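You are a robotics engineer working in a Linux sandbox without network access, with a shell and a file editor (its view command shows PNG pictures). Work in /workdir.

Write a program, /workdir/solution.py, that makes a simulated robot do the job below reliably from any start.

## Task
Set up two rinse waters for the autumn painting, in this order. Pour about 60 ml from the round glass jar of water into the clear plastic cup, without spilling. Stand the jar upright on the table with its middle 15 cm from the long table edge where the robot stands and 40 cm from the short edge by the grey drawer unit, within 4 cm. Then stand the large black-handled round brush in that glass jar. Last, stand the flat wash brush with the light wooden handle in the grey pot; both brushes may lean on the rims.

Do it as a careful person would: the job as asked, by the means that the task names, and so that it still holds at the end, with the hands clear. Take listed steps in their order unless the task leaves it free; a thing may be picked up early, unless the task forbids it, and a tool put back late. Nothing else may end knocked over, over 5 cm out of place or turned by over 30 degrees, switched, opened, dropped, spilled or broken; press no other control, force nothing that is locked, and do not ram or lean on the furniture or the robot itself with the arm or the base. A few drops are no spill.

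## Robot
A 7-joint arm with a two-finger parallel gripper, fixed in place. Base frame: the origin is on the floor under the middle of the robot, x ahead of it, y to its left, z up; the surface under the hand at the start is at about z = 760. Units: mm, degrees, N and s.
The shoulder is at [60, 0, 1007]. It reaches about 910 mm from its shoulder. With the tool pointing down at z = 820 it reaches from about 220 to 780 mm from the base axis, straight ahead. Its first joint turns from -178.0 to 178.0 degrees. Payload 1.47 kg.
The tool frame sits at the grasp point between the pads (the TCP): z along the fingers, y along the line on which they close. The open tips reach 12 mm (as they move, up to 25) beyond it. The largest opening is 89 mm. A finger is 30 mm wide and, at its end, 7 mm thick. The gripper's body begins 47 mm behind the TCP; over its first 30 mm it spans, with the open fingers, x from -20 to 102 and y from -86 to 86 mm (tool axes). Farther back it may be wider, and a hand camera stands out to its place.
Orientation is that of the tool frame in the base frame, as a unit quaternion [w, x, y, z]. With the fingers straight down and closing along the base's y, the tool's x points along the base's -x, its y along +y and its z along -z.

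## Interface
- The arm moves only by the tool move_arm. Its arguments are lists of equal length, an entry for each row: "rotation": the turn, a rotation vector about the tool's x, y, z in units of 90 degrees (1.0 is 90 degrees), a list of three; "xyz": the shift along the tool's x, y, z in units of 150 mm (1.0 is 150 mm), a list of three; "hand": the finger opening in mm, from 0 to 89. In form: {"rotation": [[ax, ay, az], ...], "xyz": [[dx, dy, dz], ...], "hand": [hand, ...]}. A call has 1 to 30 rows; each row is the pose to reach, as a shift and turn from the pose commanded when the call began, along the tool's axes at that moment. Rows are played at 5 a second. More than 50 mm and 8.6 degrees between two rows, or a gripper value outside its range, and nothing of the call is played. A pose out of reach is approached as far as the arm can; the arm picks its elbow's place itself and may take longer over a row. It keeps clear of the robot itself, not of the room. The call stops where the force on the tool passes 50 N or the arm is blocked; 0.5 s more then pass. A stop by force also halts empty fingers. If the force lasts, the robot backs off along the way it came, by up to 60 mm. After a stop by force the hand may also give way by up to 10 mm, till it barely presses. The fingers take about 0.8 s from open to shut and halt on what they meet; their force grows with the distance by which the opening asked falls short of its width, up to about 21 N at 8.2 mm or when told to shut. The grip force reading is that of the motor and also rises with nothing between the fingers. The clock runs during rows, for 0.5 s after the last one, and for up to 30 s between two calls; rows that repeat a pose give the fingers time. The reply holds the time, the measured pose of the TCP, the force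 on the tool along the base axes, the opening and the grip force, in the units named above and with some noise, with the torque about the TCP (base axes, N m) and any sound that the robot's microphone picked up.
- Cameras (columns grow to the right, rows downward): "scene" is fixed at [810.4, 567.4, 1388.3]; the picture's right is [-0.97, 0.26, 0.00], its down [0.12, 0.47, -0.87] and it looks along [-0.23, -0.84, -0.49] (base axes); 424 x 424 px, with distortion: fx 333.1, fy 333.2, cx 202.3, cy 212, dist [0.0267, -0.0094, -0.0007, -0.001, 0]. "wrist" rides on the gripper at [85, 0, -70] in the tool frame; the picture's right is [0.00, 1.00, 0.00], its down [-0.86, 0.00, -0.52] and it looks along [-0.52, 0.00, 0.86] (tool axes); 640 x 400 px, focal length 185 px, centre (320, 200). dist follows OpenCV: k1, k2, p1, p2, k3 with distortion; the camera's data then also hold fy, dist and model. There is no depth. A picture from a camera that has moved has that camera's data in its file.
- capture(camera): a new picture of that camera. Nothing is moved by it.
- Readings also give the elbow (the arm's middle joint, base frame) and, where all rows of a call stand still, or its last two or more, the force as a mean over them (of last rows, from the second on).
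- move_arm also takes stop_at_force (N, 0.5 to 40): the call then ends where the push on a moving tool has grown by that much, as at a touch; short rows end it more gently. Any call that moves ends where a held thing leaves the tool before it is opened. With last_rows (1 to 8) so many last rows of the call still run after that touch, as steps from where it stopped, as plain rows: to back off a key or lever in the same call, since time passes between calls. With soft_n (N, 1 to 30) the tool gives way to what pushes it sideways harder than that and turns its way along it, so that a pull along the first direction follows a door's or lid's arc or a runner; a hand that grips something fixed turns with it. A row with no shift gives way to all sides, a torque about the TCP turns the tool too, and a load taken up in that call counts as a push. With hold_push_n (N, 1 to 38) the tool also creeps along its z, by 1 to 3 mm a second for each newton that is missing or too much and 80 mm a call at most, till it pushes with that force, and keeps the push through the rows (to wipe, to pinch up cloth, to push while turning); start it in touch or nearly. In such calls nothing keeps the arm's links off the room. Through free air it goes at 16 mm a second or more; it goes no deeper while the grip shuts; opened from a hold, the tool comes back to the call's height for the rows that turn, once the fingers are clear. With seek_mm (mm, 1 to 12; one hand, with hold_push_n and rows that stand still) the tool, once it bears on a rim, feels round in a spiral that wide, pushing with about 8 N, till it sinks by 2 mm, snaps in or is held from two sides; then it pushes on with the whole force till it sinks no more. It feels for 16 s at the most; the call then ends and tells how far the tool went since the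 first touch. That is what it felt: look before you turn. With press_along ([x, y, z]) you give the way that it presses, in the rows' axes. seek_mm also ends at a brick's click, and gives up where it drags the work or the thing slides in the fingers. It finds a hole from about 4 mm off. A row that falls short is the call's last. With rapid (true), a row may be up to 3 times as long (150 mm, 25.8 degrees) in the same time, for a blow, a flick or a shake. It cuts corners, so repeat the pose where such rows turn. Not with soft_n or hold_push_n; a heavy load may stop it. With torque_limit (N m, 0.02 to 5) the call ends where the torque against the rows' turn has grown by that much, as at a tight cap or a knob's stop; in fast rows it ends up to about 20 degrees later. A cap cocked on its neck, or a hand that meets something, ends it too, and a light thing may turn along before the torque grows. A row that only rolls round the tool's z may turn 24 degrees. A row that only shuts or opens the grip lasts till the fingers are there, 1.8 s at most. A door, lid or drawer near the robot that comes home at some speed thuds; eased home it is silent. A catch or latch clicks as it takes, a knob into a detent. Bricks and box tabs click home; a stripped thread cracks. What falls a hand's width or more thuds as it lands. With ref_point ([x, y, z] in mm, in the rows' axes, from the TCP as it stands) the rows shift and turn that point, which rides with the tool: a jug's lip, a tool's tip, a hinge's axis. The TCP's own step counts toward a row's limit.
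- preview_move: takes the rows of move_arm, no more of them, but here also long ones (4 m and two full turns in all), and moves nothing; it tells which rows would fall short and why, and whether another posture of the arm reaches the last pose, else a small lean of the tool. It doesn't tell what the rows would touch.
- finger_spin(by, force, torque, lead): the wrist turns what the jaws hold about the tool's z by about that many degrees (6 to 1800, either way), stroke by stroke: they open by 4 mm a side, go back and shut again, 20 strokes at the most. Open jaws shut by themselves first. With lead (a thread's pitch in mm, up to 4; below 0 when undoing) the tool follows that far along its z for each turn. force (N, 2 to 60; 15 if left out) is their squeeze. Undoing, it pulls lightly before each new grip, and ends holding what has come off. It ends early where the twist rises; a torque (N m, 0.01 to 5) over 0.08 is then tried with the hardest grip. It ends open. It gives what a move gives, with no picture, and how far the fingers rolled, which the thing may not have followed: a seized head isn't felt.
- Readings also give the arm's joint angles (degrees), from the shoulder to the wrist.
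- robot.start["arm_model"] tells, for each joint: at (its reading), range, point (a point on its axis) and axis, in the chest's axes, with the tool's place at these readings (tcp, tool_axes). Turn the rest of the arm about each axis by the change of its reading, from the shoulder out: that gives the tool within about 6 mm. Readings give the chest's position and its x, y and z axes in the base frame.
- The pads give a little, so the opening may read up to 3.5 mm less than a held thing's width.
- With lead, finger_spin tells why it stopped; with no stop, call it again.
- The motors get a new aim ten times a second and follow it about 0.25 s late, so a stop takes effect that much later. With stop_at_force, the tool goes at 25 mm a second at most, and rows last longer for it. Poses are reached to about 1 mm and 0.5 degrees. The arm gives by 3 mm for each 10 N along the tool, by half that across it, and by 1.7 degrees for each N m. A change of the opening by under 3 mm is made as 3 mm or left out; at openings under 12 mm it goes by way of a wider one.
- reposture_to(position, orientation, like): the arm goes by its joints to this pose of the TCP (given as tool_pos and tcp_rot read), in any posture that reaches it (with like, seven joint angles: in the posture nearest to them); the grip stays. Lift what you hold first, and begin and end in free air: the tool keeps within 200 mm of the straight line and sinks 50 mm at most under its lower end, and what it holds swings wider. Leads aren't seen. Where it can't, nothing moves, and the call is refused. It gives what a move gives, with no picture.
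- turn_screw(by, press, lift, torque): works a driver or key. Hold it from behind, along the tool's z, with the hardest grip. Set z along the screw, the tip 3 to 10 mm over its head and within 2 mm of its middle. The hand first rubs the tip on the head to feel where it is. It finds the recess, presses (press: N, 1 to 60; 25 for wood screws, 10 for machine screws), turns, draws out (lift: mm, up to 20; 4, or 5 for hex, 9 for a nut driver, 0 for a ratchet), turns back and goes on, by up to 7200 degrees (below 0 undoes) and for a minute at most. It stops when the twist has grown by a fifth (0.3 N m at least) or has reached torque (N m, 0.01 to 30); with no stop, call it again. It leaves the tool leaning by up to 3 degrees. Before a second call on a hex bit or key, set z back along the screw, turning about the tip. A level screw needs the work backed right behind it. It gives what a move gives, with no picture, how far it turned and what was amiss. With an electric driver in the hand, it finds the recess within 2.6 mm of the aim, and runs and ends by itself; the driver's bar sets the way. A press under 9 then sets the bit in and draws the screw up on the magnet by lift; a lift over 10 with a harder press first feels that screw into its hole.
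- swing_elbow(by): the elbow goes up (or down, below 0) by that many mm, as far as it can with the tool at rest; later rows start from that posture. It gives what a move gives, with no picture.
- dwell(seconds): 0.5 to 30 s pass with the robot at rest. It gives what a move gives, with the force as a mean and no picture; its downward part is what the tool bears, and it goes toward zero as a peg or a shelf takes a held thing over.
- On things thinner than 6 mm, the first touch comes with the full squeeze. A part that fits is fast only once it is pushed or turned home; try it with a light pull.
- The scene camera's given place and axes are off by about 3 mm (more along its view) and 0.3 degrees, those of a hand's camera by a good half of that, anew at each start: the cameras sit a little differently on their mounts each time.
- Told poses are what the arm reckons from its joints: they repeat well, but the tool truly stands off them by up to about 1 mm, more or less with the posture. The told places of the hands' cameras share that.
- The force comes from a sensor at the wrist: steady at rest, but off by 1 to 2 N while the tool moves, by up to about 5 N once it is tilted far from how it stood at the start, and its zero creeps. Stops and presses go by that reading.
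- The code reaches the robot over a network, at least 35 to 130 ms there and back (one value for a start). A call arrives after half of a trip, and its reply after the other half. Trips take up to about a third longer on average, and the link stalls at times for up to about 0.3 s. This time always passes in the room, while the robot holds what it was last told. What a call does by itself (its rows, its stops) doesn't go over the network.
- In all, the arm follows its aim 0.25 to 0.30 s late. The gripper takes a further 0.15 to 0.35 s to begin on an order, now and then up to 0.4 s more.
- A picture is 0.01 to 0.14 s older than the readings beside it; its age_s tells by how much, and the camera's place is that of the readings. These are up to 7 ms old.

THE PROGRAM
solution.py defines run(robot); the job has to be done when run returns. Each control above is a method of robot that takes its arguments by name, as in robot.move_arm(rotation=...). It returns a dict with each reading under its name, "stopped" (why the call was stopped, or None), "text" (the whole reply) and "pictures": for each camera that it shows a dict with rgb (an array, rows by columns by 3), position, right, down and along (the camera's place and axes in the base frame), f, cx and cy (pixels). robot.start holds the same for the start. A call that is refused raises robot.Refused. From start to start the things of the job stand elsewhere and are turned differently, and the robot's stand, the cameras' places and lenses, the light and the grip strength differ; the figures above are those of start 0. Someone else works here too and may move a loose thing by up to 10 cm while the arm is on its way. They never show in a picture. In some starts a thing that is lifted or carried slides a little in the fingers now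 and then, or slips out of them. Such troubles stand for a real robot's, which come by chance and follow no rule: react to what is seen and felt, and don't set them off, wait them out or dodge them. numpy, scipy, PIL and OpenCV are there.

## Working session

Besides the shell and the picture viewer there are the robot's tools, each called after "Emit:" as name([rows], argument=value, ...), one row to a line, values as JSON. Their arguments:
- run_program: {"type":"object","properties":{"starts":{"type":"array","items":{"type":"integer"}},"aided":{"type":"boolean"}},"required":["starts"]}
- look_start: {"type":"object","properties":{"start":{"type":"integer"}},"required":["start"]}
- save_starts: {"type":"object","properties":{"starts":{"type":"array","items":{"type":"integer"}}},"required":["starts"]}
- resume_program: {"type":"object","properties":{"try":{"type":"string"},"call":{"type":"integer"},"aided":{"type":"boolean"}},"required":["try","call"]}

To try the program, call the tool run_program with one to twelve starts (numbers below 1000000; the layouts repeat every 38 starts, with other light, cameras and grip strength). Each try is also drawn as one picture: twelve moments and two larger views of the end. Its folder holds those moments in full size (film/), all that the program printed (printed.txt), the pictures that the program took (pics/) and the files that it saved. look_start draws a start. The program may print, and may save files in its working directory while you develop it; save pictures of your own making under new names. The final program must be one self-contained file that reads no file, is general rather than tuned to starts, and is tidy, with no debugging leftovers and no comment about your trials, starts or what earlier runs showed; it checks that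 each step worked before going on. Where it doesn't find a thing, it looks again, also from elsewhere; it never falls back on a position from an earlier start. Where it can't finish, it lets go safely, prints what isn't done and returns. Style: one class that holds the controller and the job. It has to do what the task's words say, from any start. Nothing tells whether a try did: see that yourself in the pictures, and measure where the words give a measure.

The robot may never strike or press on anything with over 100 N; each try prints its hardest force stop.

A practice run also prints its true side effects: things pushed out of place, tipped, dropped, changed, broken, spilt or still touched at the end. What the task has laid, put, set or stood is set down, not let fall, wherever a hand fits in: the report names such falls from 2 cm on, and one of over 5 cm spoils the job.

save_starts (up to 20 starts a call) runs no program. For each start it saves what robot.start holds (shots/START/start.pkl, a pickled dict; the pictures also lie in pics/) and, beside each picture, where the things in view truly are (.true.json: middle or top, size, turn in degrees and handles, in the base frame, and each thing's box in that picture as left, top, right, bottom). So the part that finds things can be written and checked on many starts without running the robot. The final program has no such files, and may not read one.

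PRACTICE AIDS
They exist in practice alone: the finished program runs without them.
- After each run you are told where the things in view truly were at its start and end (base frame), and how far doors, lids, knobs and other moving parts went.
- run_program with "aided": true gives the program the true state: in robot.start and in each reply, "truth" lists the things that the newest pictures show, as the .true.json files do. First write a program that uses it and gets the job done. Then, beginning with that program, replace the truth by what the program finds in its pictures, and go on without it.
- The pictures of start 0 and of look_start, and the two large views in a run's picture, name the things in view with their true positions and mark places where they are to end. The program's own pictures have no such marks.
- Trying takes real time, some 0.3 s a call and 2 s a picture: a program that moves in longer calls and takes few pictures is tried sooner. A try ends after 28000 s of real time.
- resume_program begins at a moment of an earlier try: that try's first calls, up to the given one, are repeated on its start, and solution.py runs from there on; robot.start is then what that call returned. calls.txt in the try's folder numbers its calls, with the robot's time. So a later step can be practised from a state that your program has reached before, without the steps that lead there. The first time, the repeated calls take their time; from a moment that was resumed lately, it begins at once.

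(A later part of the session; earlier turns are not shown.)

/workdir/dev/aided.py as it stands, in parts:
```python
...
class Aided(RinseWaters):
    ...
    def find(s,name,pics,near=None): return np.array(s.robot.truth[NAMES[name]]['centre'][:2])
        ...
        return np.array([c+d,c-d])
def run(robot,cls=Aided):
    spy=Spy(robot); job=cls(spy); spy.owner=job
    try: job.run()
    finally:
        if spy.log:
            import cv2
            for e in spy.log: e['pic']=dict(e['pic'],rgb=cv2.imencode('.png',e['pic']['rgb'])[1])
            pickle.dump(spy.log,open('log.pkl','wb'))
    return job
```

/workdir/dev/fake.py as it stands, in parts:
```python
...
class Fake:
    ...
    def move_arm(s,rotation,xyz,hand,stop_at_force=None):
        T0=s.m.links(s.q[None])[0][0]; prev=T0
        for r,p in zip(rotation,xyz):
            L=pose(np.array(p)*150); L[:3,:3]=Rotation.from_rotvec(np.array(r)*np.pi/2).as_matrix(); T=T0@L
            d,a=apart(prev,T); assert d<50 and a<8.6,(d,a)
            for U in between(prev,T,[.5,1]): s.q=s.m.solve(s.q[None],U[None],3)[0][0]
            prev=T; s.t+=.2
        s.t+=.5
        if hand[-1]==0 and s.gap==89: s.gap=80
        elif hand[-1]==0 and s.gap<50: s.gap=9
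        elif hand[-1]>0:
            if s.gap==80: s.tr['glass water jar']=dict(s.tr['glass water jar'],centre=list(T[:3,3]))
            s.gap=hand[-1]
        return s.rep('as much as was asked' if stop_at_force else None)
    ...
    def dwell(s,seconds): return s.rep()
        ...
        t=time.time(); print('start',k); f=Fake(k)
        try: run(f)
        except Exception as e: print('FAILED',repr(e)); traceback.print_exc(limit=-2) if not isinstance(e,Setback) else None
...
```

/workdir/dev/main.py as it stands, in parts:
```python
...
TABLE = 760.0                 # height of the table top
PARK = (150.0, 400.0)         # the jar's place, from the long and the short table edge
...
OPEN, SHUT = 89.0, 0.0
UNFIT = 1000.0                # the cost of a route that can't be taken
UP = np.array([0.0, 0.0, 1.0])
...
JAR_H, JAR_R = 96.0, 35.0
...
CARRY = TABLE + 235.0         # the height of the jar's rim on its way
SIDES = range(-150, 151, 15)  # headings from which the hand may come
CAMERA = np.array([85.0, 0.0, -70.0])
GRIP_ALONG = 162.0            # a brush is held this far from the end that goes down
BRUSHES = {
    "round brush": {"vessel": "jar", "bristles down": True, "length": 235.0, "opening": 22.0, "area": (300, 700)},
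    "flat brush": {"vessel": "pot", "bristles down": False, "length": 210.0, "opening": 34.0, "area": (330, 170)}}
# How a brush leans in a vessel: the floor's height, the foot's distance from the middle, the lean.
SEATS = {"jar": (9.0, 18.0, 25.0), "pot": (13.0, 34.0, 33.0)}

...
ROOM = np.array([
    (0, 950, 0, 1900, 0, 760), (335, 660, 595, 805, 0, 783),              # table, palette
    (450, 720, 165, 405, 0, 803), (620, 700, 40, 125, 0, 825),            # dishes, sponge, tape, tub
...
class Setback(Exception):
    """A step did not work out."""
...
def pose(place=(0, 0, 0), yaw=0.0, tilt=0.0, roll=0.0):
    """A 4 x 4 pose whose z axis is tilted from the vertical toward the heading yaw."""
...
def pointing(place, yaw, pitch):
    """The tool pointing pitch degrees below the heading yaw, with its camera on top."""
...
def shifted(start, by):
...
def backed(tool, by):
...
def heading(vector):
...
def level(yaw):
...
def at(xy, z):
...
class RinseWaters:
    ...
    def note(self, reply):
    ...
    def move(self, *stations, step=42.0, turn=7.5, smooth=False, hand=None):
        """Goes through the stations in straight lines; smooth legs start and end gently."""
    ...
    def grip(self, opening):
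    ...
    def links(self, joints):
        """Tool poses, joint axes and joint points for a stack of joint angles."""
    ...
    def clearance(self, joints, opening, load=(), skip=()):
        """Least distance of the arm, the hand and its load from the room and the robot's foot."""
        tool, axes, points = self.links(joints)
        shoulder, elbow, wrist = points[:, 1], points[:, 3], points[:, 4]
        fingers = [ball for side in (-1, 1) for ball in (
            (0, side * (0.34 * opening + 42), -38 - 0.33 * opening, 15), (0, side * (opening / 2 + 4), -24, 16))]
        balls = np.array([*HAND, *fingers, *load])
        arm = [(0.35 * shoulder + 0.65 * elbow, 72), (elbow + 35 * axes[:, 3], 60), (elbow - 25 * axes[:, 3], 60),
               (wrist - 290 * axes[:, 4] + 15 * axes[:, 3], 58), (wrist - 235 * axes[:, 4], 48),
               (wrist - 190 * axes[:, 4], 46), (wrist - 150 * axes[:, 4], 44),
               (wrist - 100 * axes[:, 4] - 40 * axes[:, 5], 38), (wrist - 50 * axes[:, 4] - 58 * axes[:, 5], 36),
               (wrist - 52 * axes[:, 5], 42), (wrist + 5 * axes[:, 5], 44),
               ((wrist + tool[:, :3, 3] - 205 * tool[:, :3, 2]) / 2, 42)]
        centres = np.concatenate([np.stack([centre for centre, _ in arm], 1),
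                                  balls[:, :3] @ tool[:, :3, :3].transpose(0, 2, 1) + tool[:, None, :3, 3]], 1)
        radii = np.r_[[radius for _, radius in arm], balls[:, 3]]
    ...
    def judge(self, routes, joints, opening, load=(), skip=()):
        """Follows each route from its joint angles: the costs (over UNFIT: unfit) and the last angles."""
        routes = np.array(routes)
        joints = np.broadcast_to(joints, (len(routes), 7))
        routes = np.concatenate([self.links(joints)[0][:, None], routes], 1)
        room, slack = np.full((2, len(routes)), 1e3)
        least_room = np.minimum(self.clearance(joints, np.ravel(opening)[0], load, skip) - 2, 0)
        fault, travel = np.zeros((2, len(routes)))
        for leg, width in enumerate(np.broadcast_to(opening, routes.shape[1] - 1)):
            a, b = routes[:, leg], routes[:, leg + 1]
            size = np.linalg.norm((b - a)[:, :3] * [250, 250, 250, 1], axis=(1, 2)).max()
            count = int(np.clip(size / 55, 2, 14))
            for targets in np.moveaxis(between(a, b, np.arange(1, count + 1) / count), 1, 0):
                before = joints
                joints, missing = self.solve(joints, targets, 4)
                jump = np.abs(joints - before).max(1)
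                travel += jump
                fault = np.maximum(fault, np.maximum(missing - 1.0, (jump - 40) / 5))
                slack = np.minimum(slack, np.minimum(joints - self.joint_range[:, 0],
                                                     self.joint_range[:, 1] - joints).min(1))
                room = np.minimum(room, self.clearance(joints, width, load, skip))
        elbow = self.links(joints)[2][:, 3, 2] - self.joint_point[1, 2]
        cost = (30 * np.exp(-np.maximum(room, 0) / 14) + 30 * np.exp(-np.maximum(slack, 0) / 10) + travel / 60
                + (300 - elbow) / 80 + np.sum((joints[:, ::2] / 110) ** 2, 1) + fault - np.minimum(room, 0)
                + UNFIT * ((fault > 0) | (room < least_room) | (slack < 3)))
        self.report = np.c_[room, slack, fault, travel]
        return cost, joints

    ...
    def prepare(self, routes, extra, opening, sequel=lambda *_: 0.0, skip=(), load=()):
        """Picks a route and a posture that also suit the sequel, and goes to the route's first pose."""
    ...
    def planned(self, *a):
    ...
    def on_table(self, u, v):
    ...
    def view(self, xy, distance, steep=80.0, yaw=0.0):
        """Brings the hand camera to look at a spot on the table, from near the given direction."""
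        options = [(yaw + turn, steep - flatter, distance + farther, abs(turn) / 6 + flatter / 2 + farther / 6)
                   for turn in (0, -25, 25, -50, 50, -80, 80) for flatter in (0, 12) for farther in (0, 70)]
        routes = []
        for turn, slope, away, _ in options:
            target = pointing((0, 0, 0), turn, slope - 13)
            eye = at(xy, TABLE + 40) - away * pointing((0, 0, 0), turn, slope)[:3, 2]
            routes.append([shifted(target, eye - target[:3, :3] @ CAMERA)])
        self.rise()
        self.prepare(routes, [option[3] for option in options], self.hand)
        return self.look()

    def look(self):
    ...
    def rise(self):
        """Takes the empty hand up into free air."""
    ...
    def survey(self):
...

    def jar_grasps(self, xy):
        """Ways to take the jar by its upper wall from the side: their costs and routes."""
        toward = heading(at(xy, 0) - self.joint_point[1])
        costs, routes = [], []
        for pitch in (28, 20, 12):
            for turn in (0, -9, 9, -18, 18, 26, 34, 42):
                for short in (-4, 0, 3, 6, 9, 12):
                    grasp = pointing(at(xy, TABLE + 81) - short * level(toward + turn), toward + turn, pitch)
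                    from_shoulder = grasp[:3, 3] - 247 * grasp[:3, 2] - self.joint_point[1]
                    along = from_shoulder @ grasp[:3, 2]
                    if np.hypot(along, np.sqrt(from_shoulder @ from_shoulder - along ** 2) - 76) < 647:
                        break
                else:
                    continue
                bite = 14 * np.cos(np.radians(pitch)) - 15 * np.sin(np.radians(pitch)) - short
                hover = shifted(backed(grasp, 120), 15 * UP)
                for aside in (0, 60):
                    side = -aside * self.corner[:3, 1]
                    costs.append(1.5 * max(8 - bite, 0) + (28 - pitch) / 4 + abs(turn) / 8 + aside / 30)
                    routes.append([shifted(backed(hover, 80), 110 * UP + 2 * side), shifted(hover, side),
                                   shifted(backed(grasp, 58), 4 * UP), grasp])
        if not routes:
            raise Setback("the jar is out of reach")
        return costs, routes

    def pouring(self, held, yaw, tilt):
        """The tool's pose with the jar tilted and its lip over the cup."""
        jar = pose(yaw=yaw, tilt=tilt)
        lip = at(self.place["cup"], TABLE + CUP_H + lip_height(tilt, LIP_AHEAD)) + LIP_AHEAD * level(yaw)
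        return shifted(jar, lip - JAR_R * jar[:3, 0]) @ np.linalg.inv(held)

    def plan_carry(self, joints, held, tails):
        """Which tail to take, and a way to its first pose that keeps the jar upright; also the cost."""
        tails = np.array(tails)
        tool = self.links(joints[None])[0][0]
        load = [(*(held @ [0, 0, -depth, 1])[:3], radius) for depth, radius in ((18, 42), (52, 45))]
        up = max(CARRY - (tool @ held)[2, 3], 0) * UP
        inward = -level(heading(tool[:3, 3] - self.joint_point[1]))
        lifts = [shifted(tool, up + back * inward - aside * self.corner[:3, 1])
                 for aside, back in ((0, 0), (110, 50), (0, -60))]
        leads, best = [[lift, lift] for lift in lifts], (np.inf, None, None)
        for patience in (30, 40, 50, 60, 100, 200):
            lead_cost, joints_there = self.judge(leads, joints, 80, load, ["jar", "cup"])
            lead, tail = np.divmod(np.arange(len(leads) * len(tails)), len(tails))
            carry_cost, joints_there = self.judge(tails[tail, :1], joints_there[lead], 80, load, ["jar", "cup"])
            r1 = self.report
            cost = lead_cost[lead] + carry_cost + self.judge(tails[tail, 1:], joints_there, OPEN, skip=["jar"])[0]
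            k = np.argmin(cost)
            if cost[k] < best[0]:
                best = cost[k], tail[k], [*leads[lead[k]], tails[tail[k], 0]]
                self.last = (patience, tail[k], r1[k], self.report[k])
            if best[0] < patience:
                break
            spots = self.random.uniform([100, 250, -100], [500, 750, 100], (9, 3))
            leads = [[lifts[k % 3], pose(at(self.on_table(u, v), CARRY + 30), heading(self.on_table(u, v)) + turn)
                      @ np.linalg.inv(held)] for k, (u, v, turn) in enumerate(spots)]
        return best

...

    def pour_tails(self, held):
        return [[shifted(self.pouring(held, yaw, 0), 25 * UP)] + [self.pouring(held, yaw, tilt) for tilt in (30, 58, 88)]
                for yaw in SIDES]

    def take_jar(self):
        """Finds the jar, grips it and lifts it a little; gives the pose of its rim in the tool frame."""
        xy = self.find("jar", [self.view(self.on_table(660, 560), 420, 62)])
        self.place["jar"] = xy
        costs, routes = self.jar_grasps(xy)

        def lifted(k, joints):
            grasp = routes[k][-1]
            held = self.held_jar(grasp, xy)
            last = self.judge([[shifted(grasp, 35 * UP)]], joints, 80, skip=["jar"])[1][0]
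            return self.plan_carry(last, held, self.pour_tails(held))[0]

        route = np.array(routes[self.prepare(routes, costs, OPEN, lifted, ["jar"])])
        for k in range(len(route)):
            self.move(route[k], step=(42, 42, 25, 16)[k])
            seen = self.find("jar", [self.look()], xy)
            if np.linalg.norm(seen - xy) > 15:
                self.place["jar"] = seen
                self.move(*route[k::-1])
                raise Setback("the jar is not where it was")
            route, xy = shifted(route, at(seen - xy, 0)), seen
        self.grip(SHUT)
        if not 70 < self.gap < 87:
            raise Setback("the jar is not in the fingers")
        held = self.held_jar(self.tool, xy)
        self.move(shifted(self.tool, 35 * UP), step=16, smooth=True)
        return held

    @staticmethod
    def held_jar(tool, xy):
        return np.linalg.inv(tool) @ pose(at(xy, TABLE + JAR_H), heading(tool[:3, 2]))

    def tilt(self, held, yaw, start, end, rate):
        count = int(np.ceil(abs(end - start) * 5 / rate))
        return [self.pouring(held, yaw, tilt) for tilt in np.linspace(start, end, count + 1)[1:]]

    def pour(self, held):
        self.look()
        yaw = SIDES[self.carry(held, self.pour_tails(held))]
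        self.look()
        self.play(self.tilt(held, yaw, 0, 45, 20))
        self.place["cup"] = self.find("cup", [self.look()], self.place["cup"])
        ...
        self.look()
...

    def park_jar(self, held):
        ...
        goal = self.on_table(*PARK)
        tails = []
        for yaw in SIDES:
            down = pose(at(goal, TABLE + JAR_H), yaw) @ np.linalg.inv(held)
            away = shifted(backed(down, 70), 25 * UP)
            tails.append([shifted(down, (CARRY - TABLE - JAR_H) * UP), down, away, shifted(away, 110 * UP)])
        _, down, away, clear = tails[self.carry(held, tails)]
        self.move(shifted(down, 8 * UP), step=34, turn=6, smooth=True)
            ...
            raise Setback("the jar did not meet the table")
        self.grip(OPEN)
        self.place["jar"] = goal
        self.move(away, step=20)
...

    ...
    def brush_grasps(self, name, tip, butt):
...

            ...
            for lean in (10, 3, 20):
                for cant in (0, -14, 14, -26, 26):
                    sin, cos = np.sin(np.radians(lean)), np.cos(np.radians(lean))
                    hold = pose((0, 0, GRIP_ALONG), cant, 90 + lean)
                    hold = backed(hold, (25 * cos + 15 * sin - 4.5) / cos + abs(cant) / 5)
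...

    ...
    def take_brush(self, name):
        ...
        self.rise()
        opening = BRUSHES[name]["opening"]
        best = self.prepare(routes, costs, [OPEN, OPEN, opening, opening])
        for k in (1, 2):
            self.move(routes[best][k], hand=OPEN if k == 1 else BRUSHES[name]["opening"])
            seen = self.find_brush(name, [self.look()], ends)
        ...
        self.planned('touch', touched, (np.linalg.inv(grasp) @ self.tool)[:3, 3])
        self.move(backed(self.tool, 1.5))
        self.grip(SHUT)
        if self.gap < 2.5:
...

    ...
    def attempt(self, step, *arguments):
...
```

View /workdir/m.png

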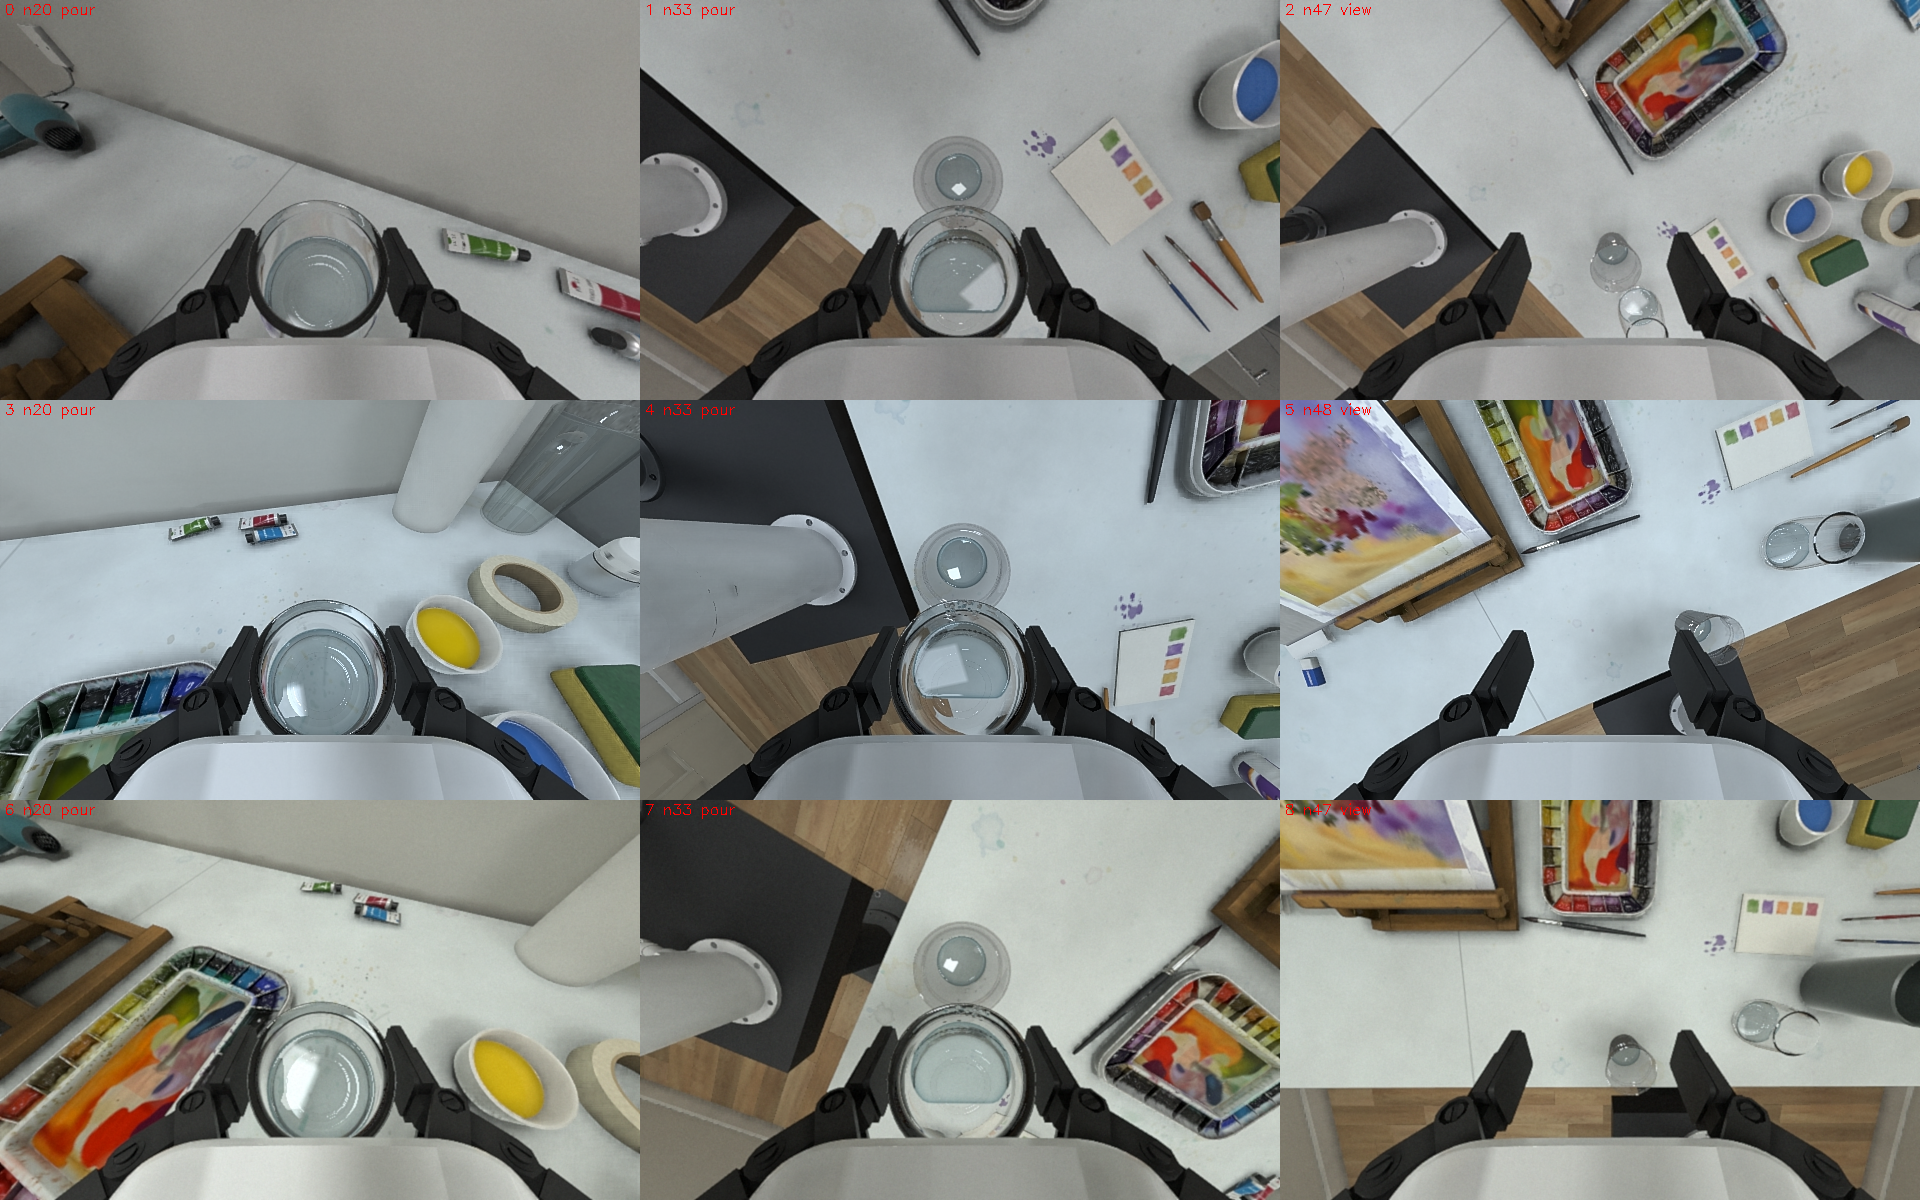

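```bash
cd /workdir/dev; python3 - <<'E'
s=open('main.py').read()
old=s[s.index("    def jar_grasps(self"):s.index("    def pouring(self")]
new='''    def jar_grasps(self, xy):
        """Ways to take the jar from the side: their costs, their routes, and how far to draw it in.

        A route ends with two grips. The first, high on the taper, centres the jar and draws it in
        if it stands far off. The second, by the belly, holds it near its centre of mass."""
        toward = heading(at(xy, 0) - self.joint_point[1])
        costs, routes, pulls = [], [], []
        for pitch, height, nearest in ((28, 60, 8.5), (20, 60, 5.0), (12, 60, 2.0), (20, 68, 1.5), (12, 68, 0.0)):
            for turn in (0, -9, 9, -18, 18, 26, 34, 42):
                for short in np.arange(nearest, 17, 2.0):
                    grasp = pointing(at(xy, TABLE + height) - short * level(toward + turn), toward + turn, pitch)
                    wrist = grasp[:3, 3] - 247 * grasp[:3, 2] - self.joint_point[1]
                    along = wrist @ grasp[:3, 2]
                    if np.hypot(along, np.sqrt(wrist @ wrist - along ** 2) - 76) < 647:
                        break
                else:
                    continue
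                high = shifted(grasp, (80 - height) * UP)
                hover = shifted(backed(high, 120), 15 * UP)
                for aside in (0, 60):
                    side = -aside * self.corner[:3, 1]
                    costs.append((short - nearest) + abs(pitch - 20) / 4 + (height - 60) + abs(turn) / 8 + aside / 30)
                    routes.append([shifted(backed(hover, 80), 110 * UP + 2 * side), shifted(hover, side),
                                   shifted(backed(high, 58), 4 * UP), high, grasp])
                    pulls.append((nearest - short) * level(toward + turn))
        if not routes:
            raise Setback("the jar is out of reach")
        return costs, routes, pulls

'''
s=s.replace(old,new)
old=s[s.index("        costs, routes = self.jar_grasps(xy)"):s.index("    @staticmethod\n    def held_jar")]
new='''        costs, routes, pulls = self.jar_grasps(xy)

        def lifted(k, joints):
            grasp = routes[k][-1]
            held = self.held_jar(grasp, xy + pulls[k][:2])
            last = self.judge([[shifted(grasp, 35 * UP)]], joints, 80, skip=["jar"])[1][0]
            return self.plan_carry(last, held, self.pour_tails(held))[0]

        best = self.prepare(routes, costs, OPEN, lifted, ["jar"])
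        route, pull = np.array(routes[best]), pulls[best]
        for k in range(4):
            self.move(route[k], step=(42, 42, 25, 16)[k], hand=OPEN)
            seen = self.find("jar", [self.look()], xy)
            if np.linalg.norm(seen - xy) > 15:
                self.place["jar"] = seen
                self.move(*route[k::-1])
                raise Setback("the jar is not where it was")
            route, xy = shifted(route, at(seen - xy, 0)), seen
        self.move(route[3], step=10)
        self.grip(SHUT)
        if not 70 < self.gap < 87:
            raise Setback("the jar is not in the fingers")
        self.planned('pre', self.gap, pull, np.degrees(np.arcsin(-self.tool[2, 2])))
        if np.linalg.norm(pull) > 1:
            self.move(shifted(self.tool, pull), step=5)
        self.grip(OPEN)
        self.move(route[4], step=10)
        self.look()
        self.grip(SHUT)
        held = self.held_jar(self.tool, xy + pull[:2])
        self.move(shifted(self.tool, 35 * UP), step=16, smooth=True)
        return held

'''
s=s.replace(old,new)
s=s.replace('''(335, 660, 595, 805, 0, 783), ''','''(343, 660, 595, 805, 0, 788), ''')
s=s.replace('''            (0, side * (0.34 * opening + 42), -38 - 0.33 * opening, 15), (0, side * (opening / 2 + 4), -24, 16))]''','''            (0, side * (0.34 * opening + 42), -38 - 0.33 * opening, 15),
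            (0, side * (opening / 2 + 7), -20 - opening / 8, 11),
            (8, side * (opening / 2 + 6), 1 - opening / 8, 7), (-8, side * (opening / 2 + 6), 1 - opening / 8, 7))]''')
s=s.replace('''GRIP_ALONG = 162.0            # a brush is held this far from the end that goes down
''','''NARROW = 20.0                 # the opening for a brush
''')
s=s.replace('"length": 235.0, "opening": 22.0,','"length": 235.0, "grip": 172.0,').replace('"length": 210.0, "opening": 34.0,','"length": 210.0, "grip": 160.0,')
s=s.replace("pose((0, 0, GRIP_ALONG), cant",'pose((0, 0, BRUSHES[name]["grip"]), cant')
s=s.replace("for cant in (0, -14, 14, -26, 26):","for cant in (0, -7, 7, -14, 14, -22, 22):")
s=s.replace('''        opening = BRUSHES[name]["opening"]
        best = self.prepare(routes, costs, [OPEN, OPEN, opening, opening])''','''        best = self.prepare(routes, costs, NARROW)''')
s=s.replace('hand=OPEN if k == 1 else BRUSHES[name]["opening"])','hand=NARROW)')
s=s.replace('''        self.move(backed(self.tool, 1.5))
''','''        self.move(backed(self.tool, 0.8))
''')
s=s.replace('SEATS = {"jar": (9.0, 18.0, 25.0)','SEATS = {"jar": (9.0, 22.0, 27.5)')
s=s.replace('''                self.grip(OPEN)
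                self.rise()''','''                self.grip(max(self.hand, NARROW))
                self.rise()''')
s=s.replace("        for leg, width in enumerate(np.broadcast_to(opening, routes.shape[1] - 1)):","        for leg in range(routes.shape[1] - 1):").replace("self.clearance(joints, width, load, skip)","self.clearance(joints, opening, load, skip)").replace("np.ravel(opening)[0]","opening")
s=s.replace("        self.rise()\n        self.prepare(routes, [option[3] for option in options], self.hand)","        self.rise()\n        if self.hand != OPEN:\n            self.grip(OPEN)\n        self.prepare(routes, [option[3] for option in options], self.hand)")
s=s.replace("        self.rise()\n        best = self.prepare(routes, costs, NARROW)","        self.rise()\n        self.grip(NARROW)\n        best = self.prepare(routes, costs, NARROW)")
open('main.py','w').write(s)
a=open('aided.py').read()
a=a.replace("fresh=[","all=dict(s.truth),fresh=[")
a=a.replace('''def run(robot,cls=Aided):''','''class Dump(Aided):
    """pour, park, look at the cup from several sides, then empty the cup on the table"""
    def run(s):
        s.survey(); held=s.attempt(s.take_jar); s.pour(held); s.park_jar(held); s.dump()
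    def dump(s):
        xy=s.find('cup',0); s.place['cup']=xy
        routes=[]
        for yaw in SIDES:
            g=pointing(at(xy,TABLE+72)-4*level(yaw),yaw,25); up=shifted(g,60*UP)
            routes.append([shifted(backed(g,150),160*UP),shifted(backed(g,110),40*UP),backed(g,60),g,up,up@pose(tilt=-60),shifted(up@pose(tilt=-115),40*UP)])
        s.rise(); r=routes[s.prepare(routes,0,OPEN,skip=['cup'])]; s.look()
        for k in (1,2,3): s.move(r[k],step=25); s.look()
        s.grip(SHUT); s.move(*r[4:],step=25); s.note(s.robot.dwell(seconds=2))
def run(robot,cls=Aided):''')
open('aided.py','w').write(a)
f=open('fake.py').read()
f=f.replace("if s.gap==80: s.tr","if s.gap==80 and T[0,3]<500: s.tr")
f=f.replace("try: run(f)","try: run(f,Dump if os.environ.get('DUMP') else Aided)")
open('fake.py','w').write(f)
E
export OMP_NUM_THREADS=1; (python3 fake.py 0 10 30 > /tmp/fa.txt & DUMP=1 python3 fake.py 2 17 34 > /tmp/fb.txt; wait); cat /tmp/fa.txt /tmp/fb.txt | grep -v "0.    0. \]" | cut -c1-160
```

```text
start 0
  [0 t=0] prepare 7.7 extra 0.0 entry 6.0 True [74.6 36.3  0.   0. ] [  7.7 -43.3 -22.6 128.7 -15.4  67.2   0.2]
  [4 t=8] prepare 12.9 extra 4.2 entry 5.0 True [62.  30.2  0.   0. ] [ -4.  -59.5 -41.3 134.8 -15.6  83.2 -57.2]
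  [8 t=13] prepare 55.8 extra 5.2 entry 3.3 True [ 4.2 30.5  0.  75.6] [  5.7  87.5 -38.7  26.6 108.3  36.6 -82.8]
  [19 t=20] pre 80 [0. 0. 0.] 28.0
  [25 t=24] carry 16.6 30 12 [103.6  31.5   0.   95.8] [59.7 28.   0.  94.5]
  [41 t=46] carry 15.1 30 11 [138.   37.4   0.    5.7] [43.2 25.1  0.  42. ]
  [54 t=62] prepare 31.9 extra 3.1 entry 2.8 True [ 5.6 31.3  0.  67. ] [ 104.1  -25.  -125.7  133.5  -17.9   28.6  -92. ]
  [61 t=69] touch True [ 0. -0.  6.]
  [66 t=73] prepare 5.8 extra 0.0 entry 2.7 True [45.4 46.   0.  33.3] [ 16.9  18.2 -57.7 114.2 -38.5  72.1 -58. ]
  [72 t=80] seat True [ 0.  -0.  -7.2]
  [82 t=89] prepare 21.9 extra 8.1 entry 2.5 True [21.  46.1  0.  47.9] [-31.3  71.9 -35.1  46.5  27.4  49.6  41.8]
  [89 t=97] touch True [-0.  0.  6.]
  [94 t=101] prepare 12.5 extra 0.0 entry 5.6 True [33.5 54.4  0.  38.5] [-45.1  48.  -45.5  69.6  67.4  53.4 110.3]
  [100 t=109] seat True [-0.   0.  -7.2]
   cpu 13.0 sim 113
start 10
  [0 t=0] prepare 8.6 extra 0.0 entry 7.0 True [78.  36.3  0.   0. ] [  8.7 -43.6 -23.2 128.7 -16.1  67.4   0.8]
  [8 t=12] prepare 62.7 extra 6.0 entry 9.1 False [15.2 26.1  0.  98.1] [ -5.8  91.9  15.8  23.5 -37.5   3.9  20.8]
  [19 t=22] pre 80 [-4.  0. -0.] 28.0
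  [26 t=26] carry 30.4 40 15 [77.1 17.6  0.  19. ] [59.7 18.5  0.  70.6]
  [43 t=51] carry 21.8 30 10 [128.3  22.8   0.   46.2] [43.2 24.4  0.  65.7]
  [56 t=70] prepare 44.6 extra 3.1 entry 16.9 False [ 5.6 25.8  0.  45.4] [  10.6   11.5  -16.2  138.6   30.4   26.  -114.6]
  [63 t=79] touch True [0. 0. 6.]
  [68 t=83] prepare 5.8 extra 0.0 entry 2.8 True [45.4 36.   0.  33.6] [ -7.3   2.1 -16.5 122.8 -44.5  87.2 -43. ]
  [74 t=90] seat True [ 0.  -0.  -7.2]
  [84 t=98] prepare 15.6 extra 3.1 entry 2.7 True [21.1 63.4  0.  43.9] [-28.9  54.6 -20.7  71.1  17.8  45.6  43.8]
  [91 t=106] touch True [-0.  0.  6.]
  [96 t=111] prepare 12.3 extra 0.0 entry 3.6 True [22.4 66.   0.  34.1] [-42.   26.7 -32.9  99.   75.1  45.7  80.5]
  [102 t=119] seat True [-0.   0.  -7.2]
   cpu 11.9 sim 122
start 30
  [4 t=8] prepare 24.4 extra 13.3 entry 5.9 True [34.1 36.   0.   0. ] [ -45.6  -32.4    4.7  129.    22.    95.7 -122.1]
  [8 t=13] prepare 47.9 extra 10.0 entry 2.3 True [30.6 31.1  0.  91.4] [-2.8 86.9 -0.9 32.7  4.4 -1.6 -3.3]
  [19 t=21] pre 80 [-6.   0.4 -0. ] 28.0
  [26 t=26] carry 24.7 30 4 [ 53.8  18.2   0.  155.1] [48.  19.8  0.  70.6]
  [42 t=48] carry 1054.7 100 14 [ 54.   -4.8   0.  217.5] [43.2 32.1  0.  45.3]
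FAILED Setback('no clear way was found for the jar')
   cpu 6.5 sim 48
start 2
  [8 t=13] prepare 28.8 extra 6.2 entry 3.5 True [34.9 40.1  0.  48.3] [ -42.9   49.    27.6   90.6   93.6   23.1 -134.9]
  [19 t=20] pre 80 [0. 0. 0.] 28.0
  [25 t=24] carry 11.0 30 17 [103.6  40.3   0.   64.4] [59.7 32.4  0.  75.1]
  [41 t=45] carry 46.8 30 10 [80.  15.5  0.  53.6] [ 5.3 11.   0.  66.7]
  [50 t=60] prepare 10.7 extra 0.0 entry 4.2 True [ 50.   28.5   0.  170.6] [-17.2  21.   56.2 113.7 -51.3  97.1 -33.1]
   cpu 9.1 sim 72
start 17
  [8 t=12] prepare 48.6 extra 4.2 entry 2.9 True [ 8.  33.2  0.  80.5] [  2.6  84.8 -11.9  29.1 -54.3  14.2  73.6]
  [19 t=19] pre 80 [ 0. -0.  0.] 28.0
  [25 t=23] carry 17.3 30 6 [ 80.4  31.7   0.  122.2] [59.7 20.8  0.  69.5]
  [41 t=44] carry 65.6 200 20 [113.9  11.2   0.  147.4] [43.2  3.6  0.  42.2]
  [52 t=69] prepare 18.1 extra 0.0 entry 9.1 False [ 50.   19.5   0.  142.5] [ 70.3 -24.4 -71.5 141.   29.   62.8  60.9]
   cpu 10.2 sim 82
start 34
  [2 t=4] prepare 25.4 extra 0.0 entry 13.0 True [48.5 13.8  0.   0. ] [ -79.9  -40.    11.8  134.4 -150.2  -78.2  105.3]
  [8 t=14] prepare 73.3 extra 4.0 entry 2.4 True [  0.2  39.    0.  109. ] [  3.4  79.   -3.1  46.3 -27.5  -8.3  28.7]
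  [19 t=22] pre 80 [0. 0. 0.] 28.0
  [25 t=25] carry 30.7 30 19 [ 67.8  19.6   0.  149.6] [59.7 11.7  0.  52.6]
  [42 t=48] carry 68.5 50 16 [ 82.6   8.8   0.  129.6] [ 7.   8.1  0.  62.2]
  [52 t=66] prepare 125.4 extra 0.0 entry 102.7 False [ 40.5   5.4   0.  152.5] [ 61.3 -28.4 -41.5 153.5  30.2  70.1  55.4]
   cpu 11.5 sim 80
```

```bash
cd /workdir/dev; python3 - <<'E'
s=open('main.py').read()
old=s[s.index("    def plan_carry(self"):s.index("    def pour_tails(self")]
new='''    def plan_carry(self, joints, held, tails, sequel=None):
        """Which tail to take, and a way to its first pose that keeps the jar upright; also the cost."""
        tails = np.array(tails)
        tool = self.links(joints[None])[0][0]
        load = [(*(held @ [0, 0, -depth, 1])[:3], radius) for depth, radius in ((18, 42), (52, 45))]
        up = max(CARRY - (tool @ held)[2, 3], 0) * UP
        inward = -level(heading(tool[:3, 3] - self.joint_point[1]))
        lifts = [shifted(tool, up + back * inward - aside * self.corner[:3, 1])
                 for aside, back in ((0, 0), (110, 50), (0, -60))]
        leads, best = [[lift, lift] for lift in lifts], (np.inf, None, None)
        for patience in (35, 50, 70, 100, 200):
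            lead_cost, there = self.judge(leads, joints, 84, load, ["jar", "cup"])
            lead, tail = np.divmod(np.arange(len(leads) * len(tails)), len(tails))
            cost, there = self.judge(tails[tail, :1], there[lead], 84, load, ["jar", "cup"])
            r1 = self.report
            cost += lead_cost[lead] + self.judge(tails[tail, 1:], there, OPEN, skip=["jar"])[0]
            r2 = self.report
            tried = set()
            for k in np.argsort(cost):
                if cost[k] > min(best[0], UNFIT) or len(tried) == 4:
                    break
                if tail[k] // 2 not in tried:
                    tried.add(tail[k] // 2)
                    total = (cost[k] + min(sequel(there[k]), UNFIT / 2)) / 2 if sequel else cost[k]
                    if total < best[0]:
                        best = total, tail[k], [*leads[lead[k]], tails[tail[k], 0]]
                        self.last = (patience, cost[k], tail[k], r1[k], r2[k])
            if best[0] < patience:
                break
            spots = self.random.uniform([100, 250, -130], [520, 750, 130], (9, 3))
            leads = [[lifts[k % 3], pose(at(self.on_table(u, v), CARRY + 30), heading(self.on_table(u, v)) + turn)
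                      @ np.linalg.inv(held)] for k, (u, v, turn) in enumerate(spots)]
        return best

    def carry(self, held, tails, sequel=None):
        """Carries the jar upright to the start of the tail that suits the arm best; gives its index."""
        cost, index, way = self.plan_carry(self.joints, held, tails, sequel)
        self.planned('carry', cost, *self.last)
        if way is None:
            raise Setback("no clear way was found for the jar")
        self.move(*way, step=34, turn=6, smooth=True)
        return index

    def park_tails(self, held, xy):
        tails = []
        for yaw in SIDES:
            down = pose(at(xy, TABLE + JAR_H), yaw) @ np.linalg.inv(held)
            away = shifted(backed(down, 70), 25 * UP)
            tails.append([shifted(down, (CARRY - TABLE - JAR_H) * UP), down, away, shifted(away, 110 * UP)])
        return tails

'''
s=s.replace(old,new)
s=s.replace('''        yaw = SIDES[self.carry(held, self.pour_tails(held))]
''','''        parking = self.park_tails(held, self.on_table(*PARK))
        yaw = SIDES[self.carry(held, self.pour_tails(held), lambda joints: self.plan_carry(joints, held, parking)[0])]
''')
old=s[s.index("        tails = []\n        for yaw in SIDES:\n            down = pose(at(goal"):s.index("        _, down, away, clear = tails")]
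s=s.replace(old,"        tails = self.park_tails(held, goal)\n")
s=s.replace("cost = (30 * np.exp(-np.maximum(room, 0) / 14) + 30","cost = (300 / (np.maximum(room, 0) + 4) + 30")
open('main.py','w').write(s)
E
export OMP_NUM_THREADS=1; (python3 fake.py 0 10 30 6 > /tmp/fa.txt & DUMP=1 python3 fake.py 2 17 34 31 > /tmp/fb.txt; wait); cat /tmp/fa.txt /tmp/fb.txt | grep -v "0.    0. \]" | grep -v "touch\|seat"| cut -c1-160; cd ..; cat > solution.py <<'E'
import sys; sys.path.insert(0,'/workdir/dev')
import aided
def run(robot): aided.run(robot,aided.Dump)
E
```

```text
start 0
  [0 t=0] prepare 16.5 extra 0.0 entry 11.2 True [74.6 36.3  0.   0. ] [  7.7 -43.3 -22.6 128.7 -15.4  67.2   0.2]
  [8 t=12] prepare 81.9 extra 13.2 entry 8.8 False [ 9.5 28.   0.  77.2] [ -1.5  90.   -3.3  19.   86.4  27.9 -93. ]
  [19 t=23] pre 80 [0. 0. 0.] 20.0
  [25 t=26] carry 27.1 35 28.8 13 [103.8  31.5   0.   88.8] [54.  32.3  0.  88.8]
  [41 t=48] carry 25.8 35 25.8 11 [138.   36.6   0.   19.5] [37.3 23.5  0.  41.7]
  [54 t=63] prepare 41.5 extra 3.1 entry 3.5 True [ 5.6 31.5  0.  43.6] [ -29.9   14.6   10.5  133.5   18.2   28.6 -118.2]
  [66 t=74] prepare 15.0 extra 0.0 entry 7.2 True [45.4 43.8  0.  31.5] [-42.7  11.8   9.1 111.5 -51.6  83.3 -49. ]
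  [82 t=89] prepare 28.4 extra 8.1 entry 4.0 True [21.  50.7  0.  49.2] [-45.6  67.3  -0.9  47.3 -12.9  47.6  56.6]
  [94 t=101] prepare 21.5 extra 0.0 entry 9.6 True [33.5 47.5  0.  39.8] [-65.8  39.9  -9.   72.1  37.8  40.6 120.3]
   cpu 11.3 sim 113
start 10
  [0 t=0] prepare 17.4 extra 0.0 entry 12.2 True [78.  36.3  0.   0. ] [  8.7 -43.6 -23.2 128.7 -16.1  67.4   0.8]
  [8 t=12] prepare 81.3 extra 6.0 entry 9.1 False [15.2 26.1  0.  98.1] [ -5.8  91.9  15.8  23.5 -37.5   3.9  20.8]
  [19 t=22] pre 80 [-4.  0. -0.] 28.0
  [26 t=26] carry 46.2 35 46.8 16 [103.6  16.9   0.  138.9] [59.7  8.6  0.  49.7]
  [42 t=48] carry 45.2 50 45.2 15 [138.   23.7   0.   89.6] [43.  16.5  0.  37. ]
  [56 t=69] prepare 44.9 extra 3.1 entry 5.2 True [ 5.6 29.   0.  46.6] [-85.5  46.   75.3 135.3 -58.5  39.7 -51.4]
  [68 t=79] prepare 20.5 extra 0.0 entry 9.8 True [45.4 33.8  0.  45.9] [-132.8  -12.1  104.5  122.   -37.    80.4  -49.9]
  [84 t=95] prepare 23.7 extra 3.1 entry 4.8 True [21.1 61.7  0.  44.4] [-59.8  56.3  27.4  70.  -34.3  49.3  69.5]
  [96 t=108] prepare 22.6 extra 0.0 entry 8.2 True [22.4 71.8  0.  30.2] [-97.4  31.1  31.4  93.2  39.4  43.   85.7]
   cpu 36.1 sim 118
start 30
  [4 t=8] prepare 32.1 extra 19.3 entry 6.8 True [98.  36.1  0.   0. ] [ -69.3  -20.3   13.6  125.5   27.9  100.8 -138.9]
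  [9 t=14] prepare 65.5 extra 9.1 entry 4.4 True [43.  29.1  0.  88.4] [-12.1  88.9  29.5  31.8 -11.3   1.9 -22.4]
  [20 t=21] pre 80 [-6.  -0.6 -0. ] 28.0
  [27 t=26] carry 45.1 35 39.1 4 [ 52.5  17.5   0.  187.4] [48.  19.2  0.  67.6]
  [43 t=48] carry 69.9 100 69.9 11 [ 98.2   9.6   0.  149.6] [19.4  4.5  0.  76.3]
  [57 t=71] prepare 48.6 extra 3.1 entry 6.6 True [ 5.6 23.6  0.  83.6] [ 129.4  -19.  -126.2  140.5  -18.6   20.5  -65.1]
  [69 t=83] prepare 19.8 extra 0.0 entry 9.4 True [45.4 23.   0.  36.2] [ 43.  -16.4 -46.7 135.7 -51.   96.2 -34.7]
  [85 t=98] prepare 23.6 extra 3.1 entry 5.3 True [21.1 61.   0.  36.4] [  5.6  57.  -54.6  90.5  52.8  48.5  30.3]
  [97 t=110] prepare 21.0 extra 0.0 entry 7.2 True [22.4 48.7  0.  31.1] [ -6.7  25.9 -76.8 115.7  75.9  79.4  55.4]
   cpu 33.4 sim 121
start 6
  [2 t=4] prepare 20.2 extra 0.0 entry 8.9 False [96.  18.4  0.   0. ] [ -81.6  -21.     8.5  121.9 -153.8  -73.6  100.2]
  [8 t=14] prepare 70.5 extra 1.1 entry 7.9 False [22.4 40.1  0.  74.4] [ 16.5  77.9 -11.4  57.4  31.  -24.6 -11.8]
  [19 t=24] pre 80 [ 0. -0.  0.] 20.0
  [25 t=28] carry 57.6 35 44.6 17 [ 53.6  22.9   0.  194.4] [21.7 17.8  0.  97.7]
  [41 t=50] carry 65.1 35 65.1 14 [62.8 16.7  0.  30.8] [ 6.4 12.3  0.  67.6]
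  [54 t=67] prepare 42.6 extra 12.2 entry 5.4 True [10.3 30.4  0.  62.9] [ 65.8  22.  -31.1 131.6  34.3  14.6 -77.2]
  [66 t=79] prepare 19.1 extra 0.0 entry 8.8 True [46.7 23.8  0.  37.3] [ 39.2 -17.3 -64.3 132.8  24.9  90.7  53.8]
  [82 t=97] prepare 22.9 extra 3.1 entry 5.3 True [21.1 57.2  0.  32.2] [ 17.9  43.4 -47.  106.2  36.3  37.6  54.4]
  [94 t=110] prepare 22.4 extra 0.0 entry 7.6 True [22.4 34.3  0.  36.8] [ 32.2 -34.5 -88.1 124.1  12.2  69.7  67. ]
   cpu 40.4 sim 120
start 2
  [8 t=13] prepare 53.0 extra 3.1 entry 8.4 False [39.9 27.1  0.  81.9] [-28.7  52.1   9.3 103.9 -18.  -36.6   0.3]
  [19 t=23] pre 80 [ 0. -0.  0.] 28.0
  [25 t=27] carry 30.8 50 45.6 5 [85.4 17.2  0.  36.5] [43.2 10.6  0.  80. ]
  [42 t=50] carry 49.1 50 49.1 4 [ 85.4  14.2   0.  193.8] [43.2  7.7  0.  58.9]
  [53 t=73] prepare 21.6 extra 0.0 entry 11.0 False [ 50.   29.1   0.  153.8] [-22.4   9.7  59.1 124.9 -53.6  82.7 -43.3]
   cpu 11.7 sim 86
start 17
  [8 t=12] prepare 71.0 extra 4.2 entry 4.8 True [ 8.  33.2  0.  80.5] [  2.6  84.8 -11.9  29.1 -54.3  14.2  73.6]
  [19 t=19] pre 80 [ 0. -0.  0.] 28.0
  [25 t=23] carry 52.5 200 80.1 20 [119.    5.1   0.  138.7] [43.2  5.8  0.  43.8]
  [42 t=48] carry 70.9 100 70.9 15 [86.7 11.2  0.  59.9] [15.6 10.   0.  61.1]
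  [52 t=62] prepare 48.6 extra 0.0 entry 13.9 False [ 50.    3.7   0.  142.8] [-60.8  94.4 104.2 110.3 -37.1 107.8  94.7]
   cpu 44.3 sim 75
start 34
  [8 t=16] prepare 119.0 extra 4.2 entry 8.6 False [ 1.4 39.3  0.  77.3] [ 13.4  78.7 -23.3  41.4 -52.2   8.1  82. ]
  [19 t=26] pre 80 [ 0. -0.  0.] 28.0
  [25 t=29] carry 42.4 35 48.6 7 [ 64.5  23.7   0.  157.7] [59.7  6.3  0.  64.4]
  [42 t=53] carry 35.5 50 35.5 2 [121.6  26.3   0.   11. ] [26.4 23.   0.  47.7]
  [52 t=67] prepare 49.6 extra 0.0 entry 20.8 False [ 38.6   5.6   0.  142.5] [ 81.2 -43.7 -60.6 154.9  13.   63.2  71.2]
   cpu 21.7 sim 81
start 31
  [8 t=13] prepare 91.4 extra 2.0 entry 8.4 False [23.8 30.8  0.  63.1] [-11.6  60.6   3.5  93.1   0.9 -43.6  -3.7]
  [19 t=23] pre 80 [ 0. -0.  0.] 20.0
  [25 t=26] carry 61.6 35 69.8 17 [ 31.4  19.6   0.  149.9] [ 5.7 13.3  0.  95.4]
  [42 t=49] carry 54.7 35 54.7 11 [61.3 16.5  0.  52.7] [11.8 14.4  0.  65. ]
FAILED Setback('no clear way was found')
   cpu 40.1 sim 63
```

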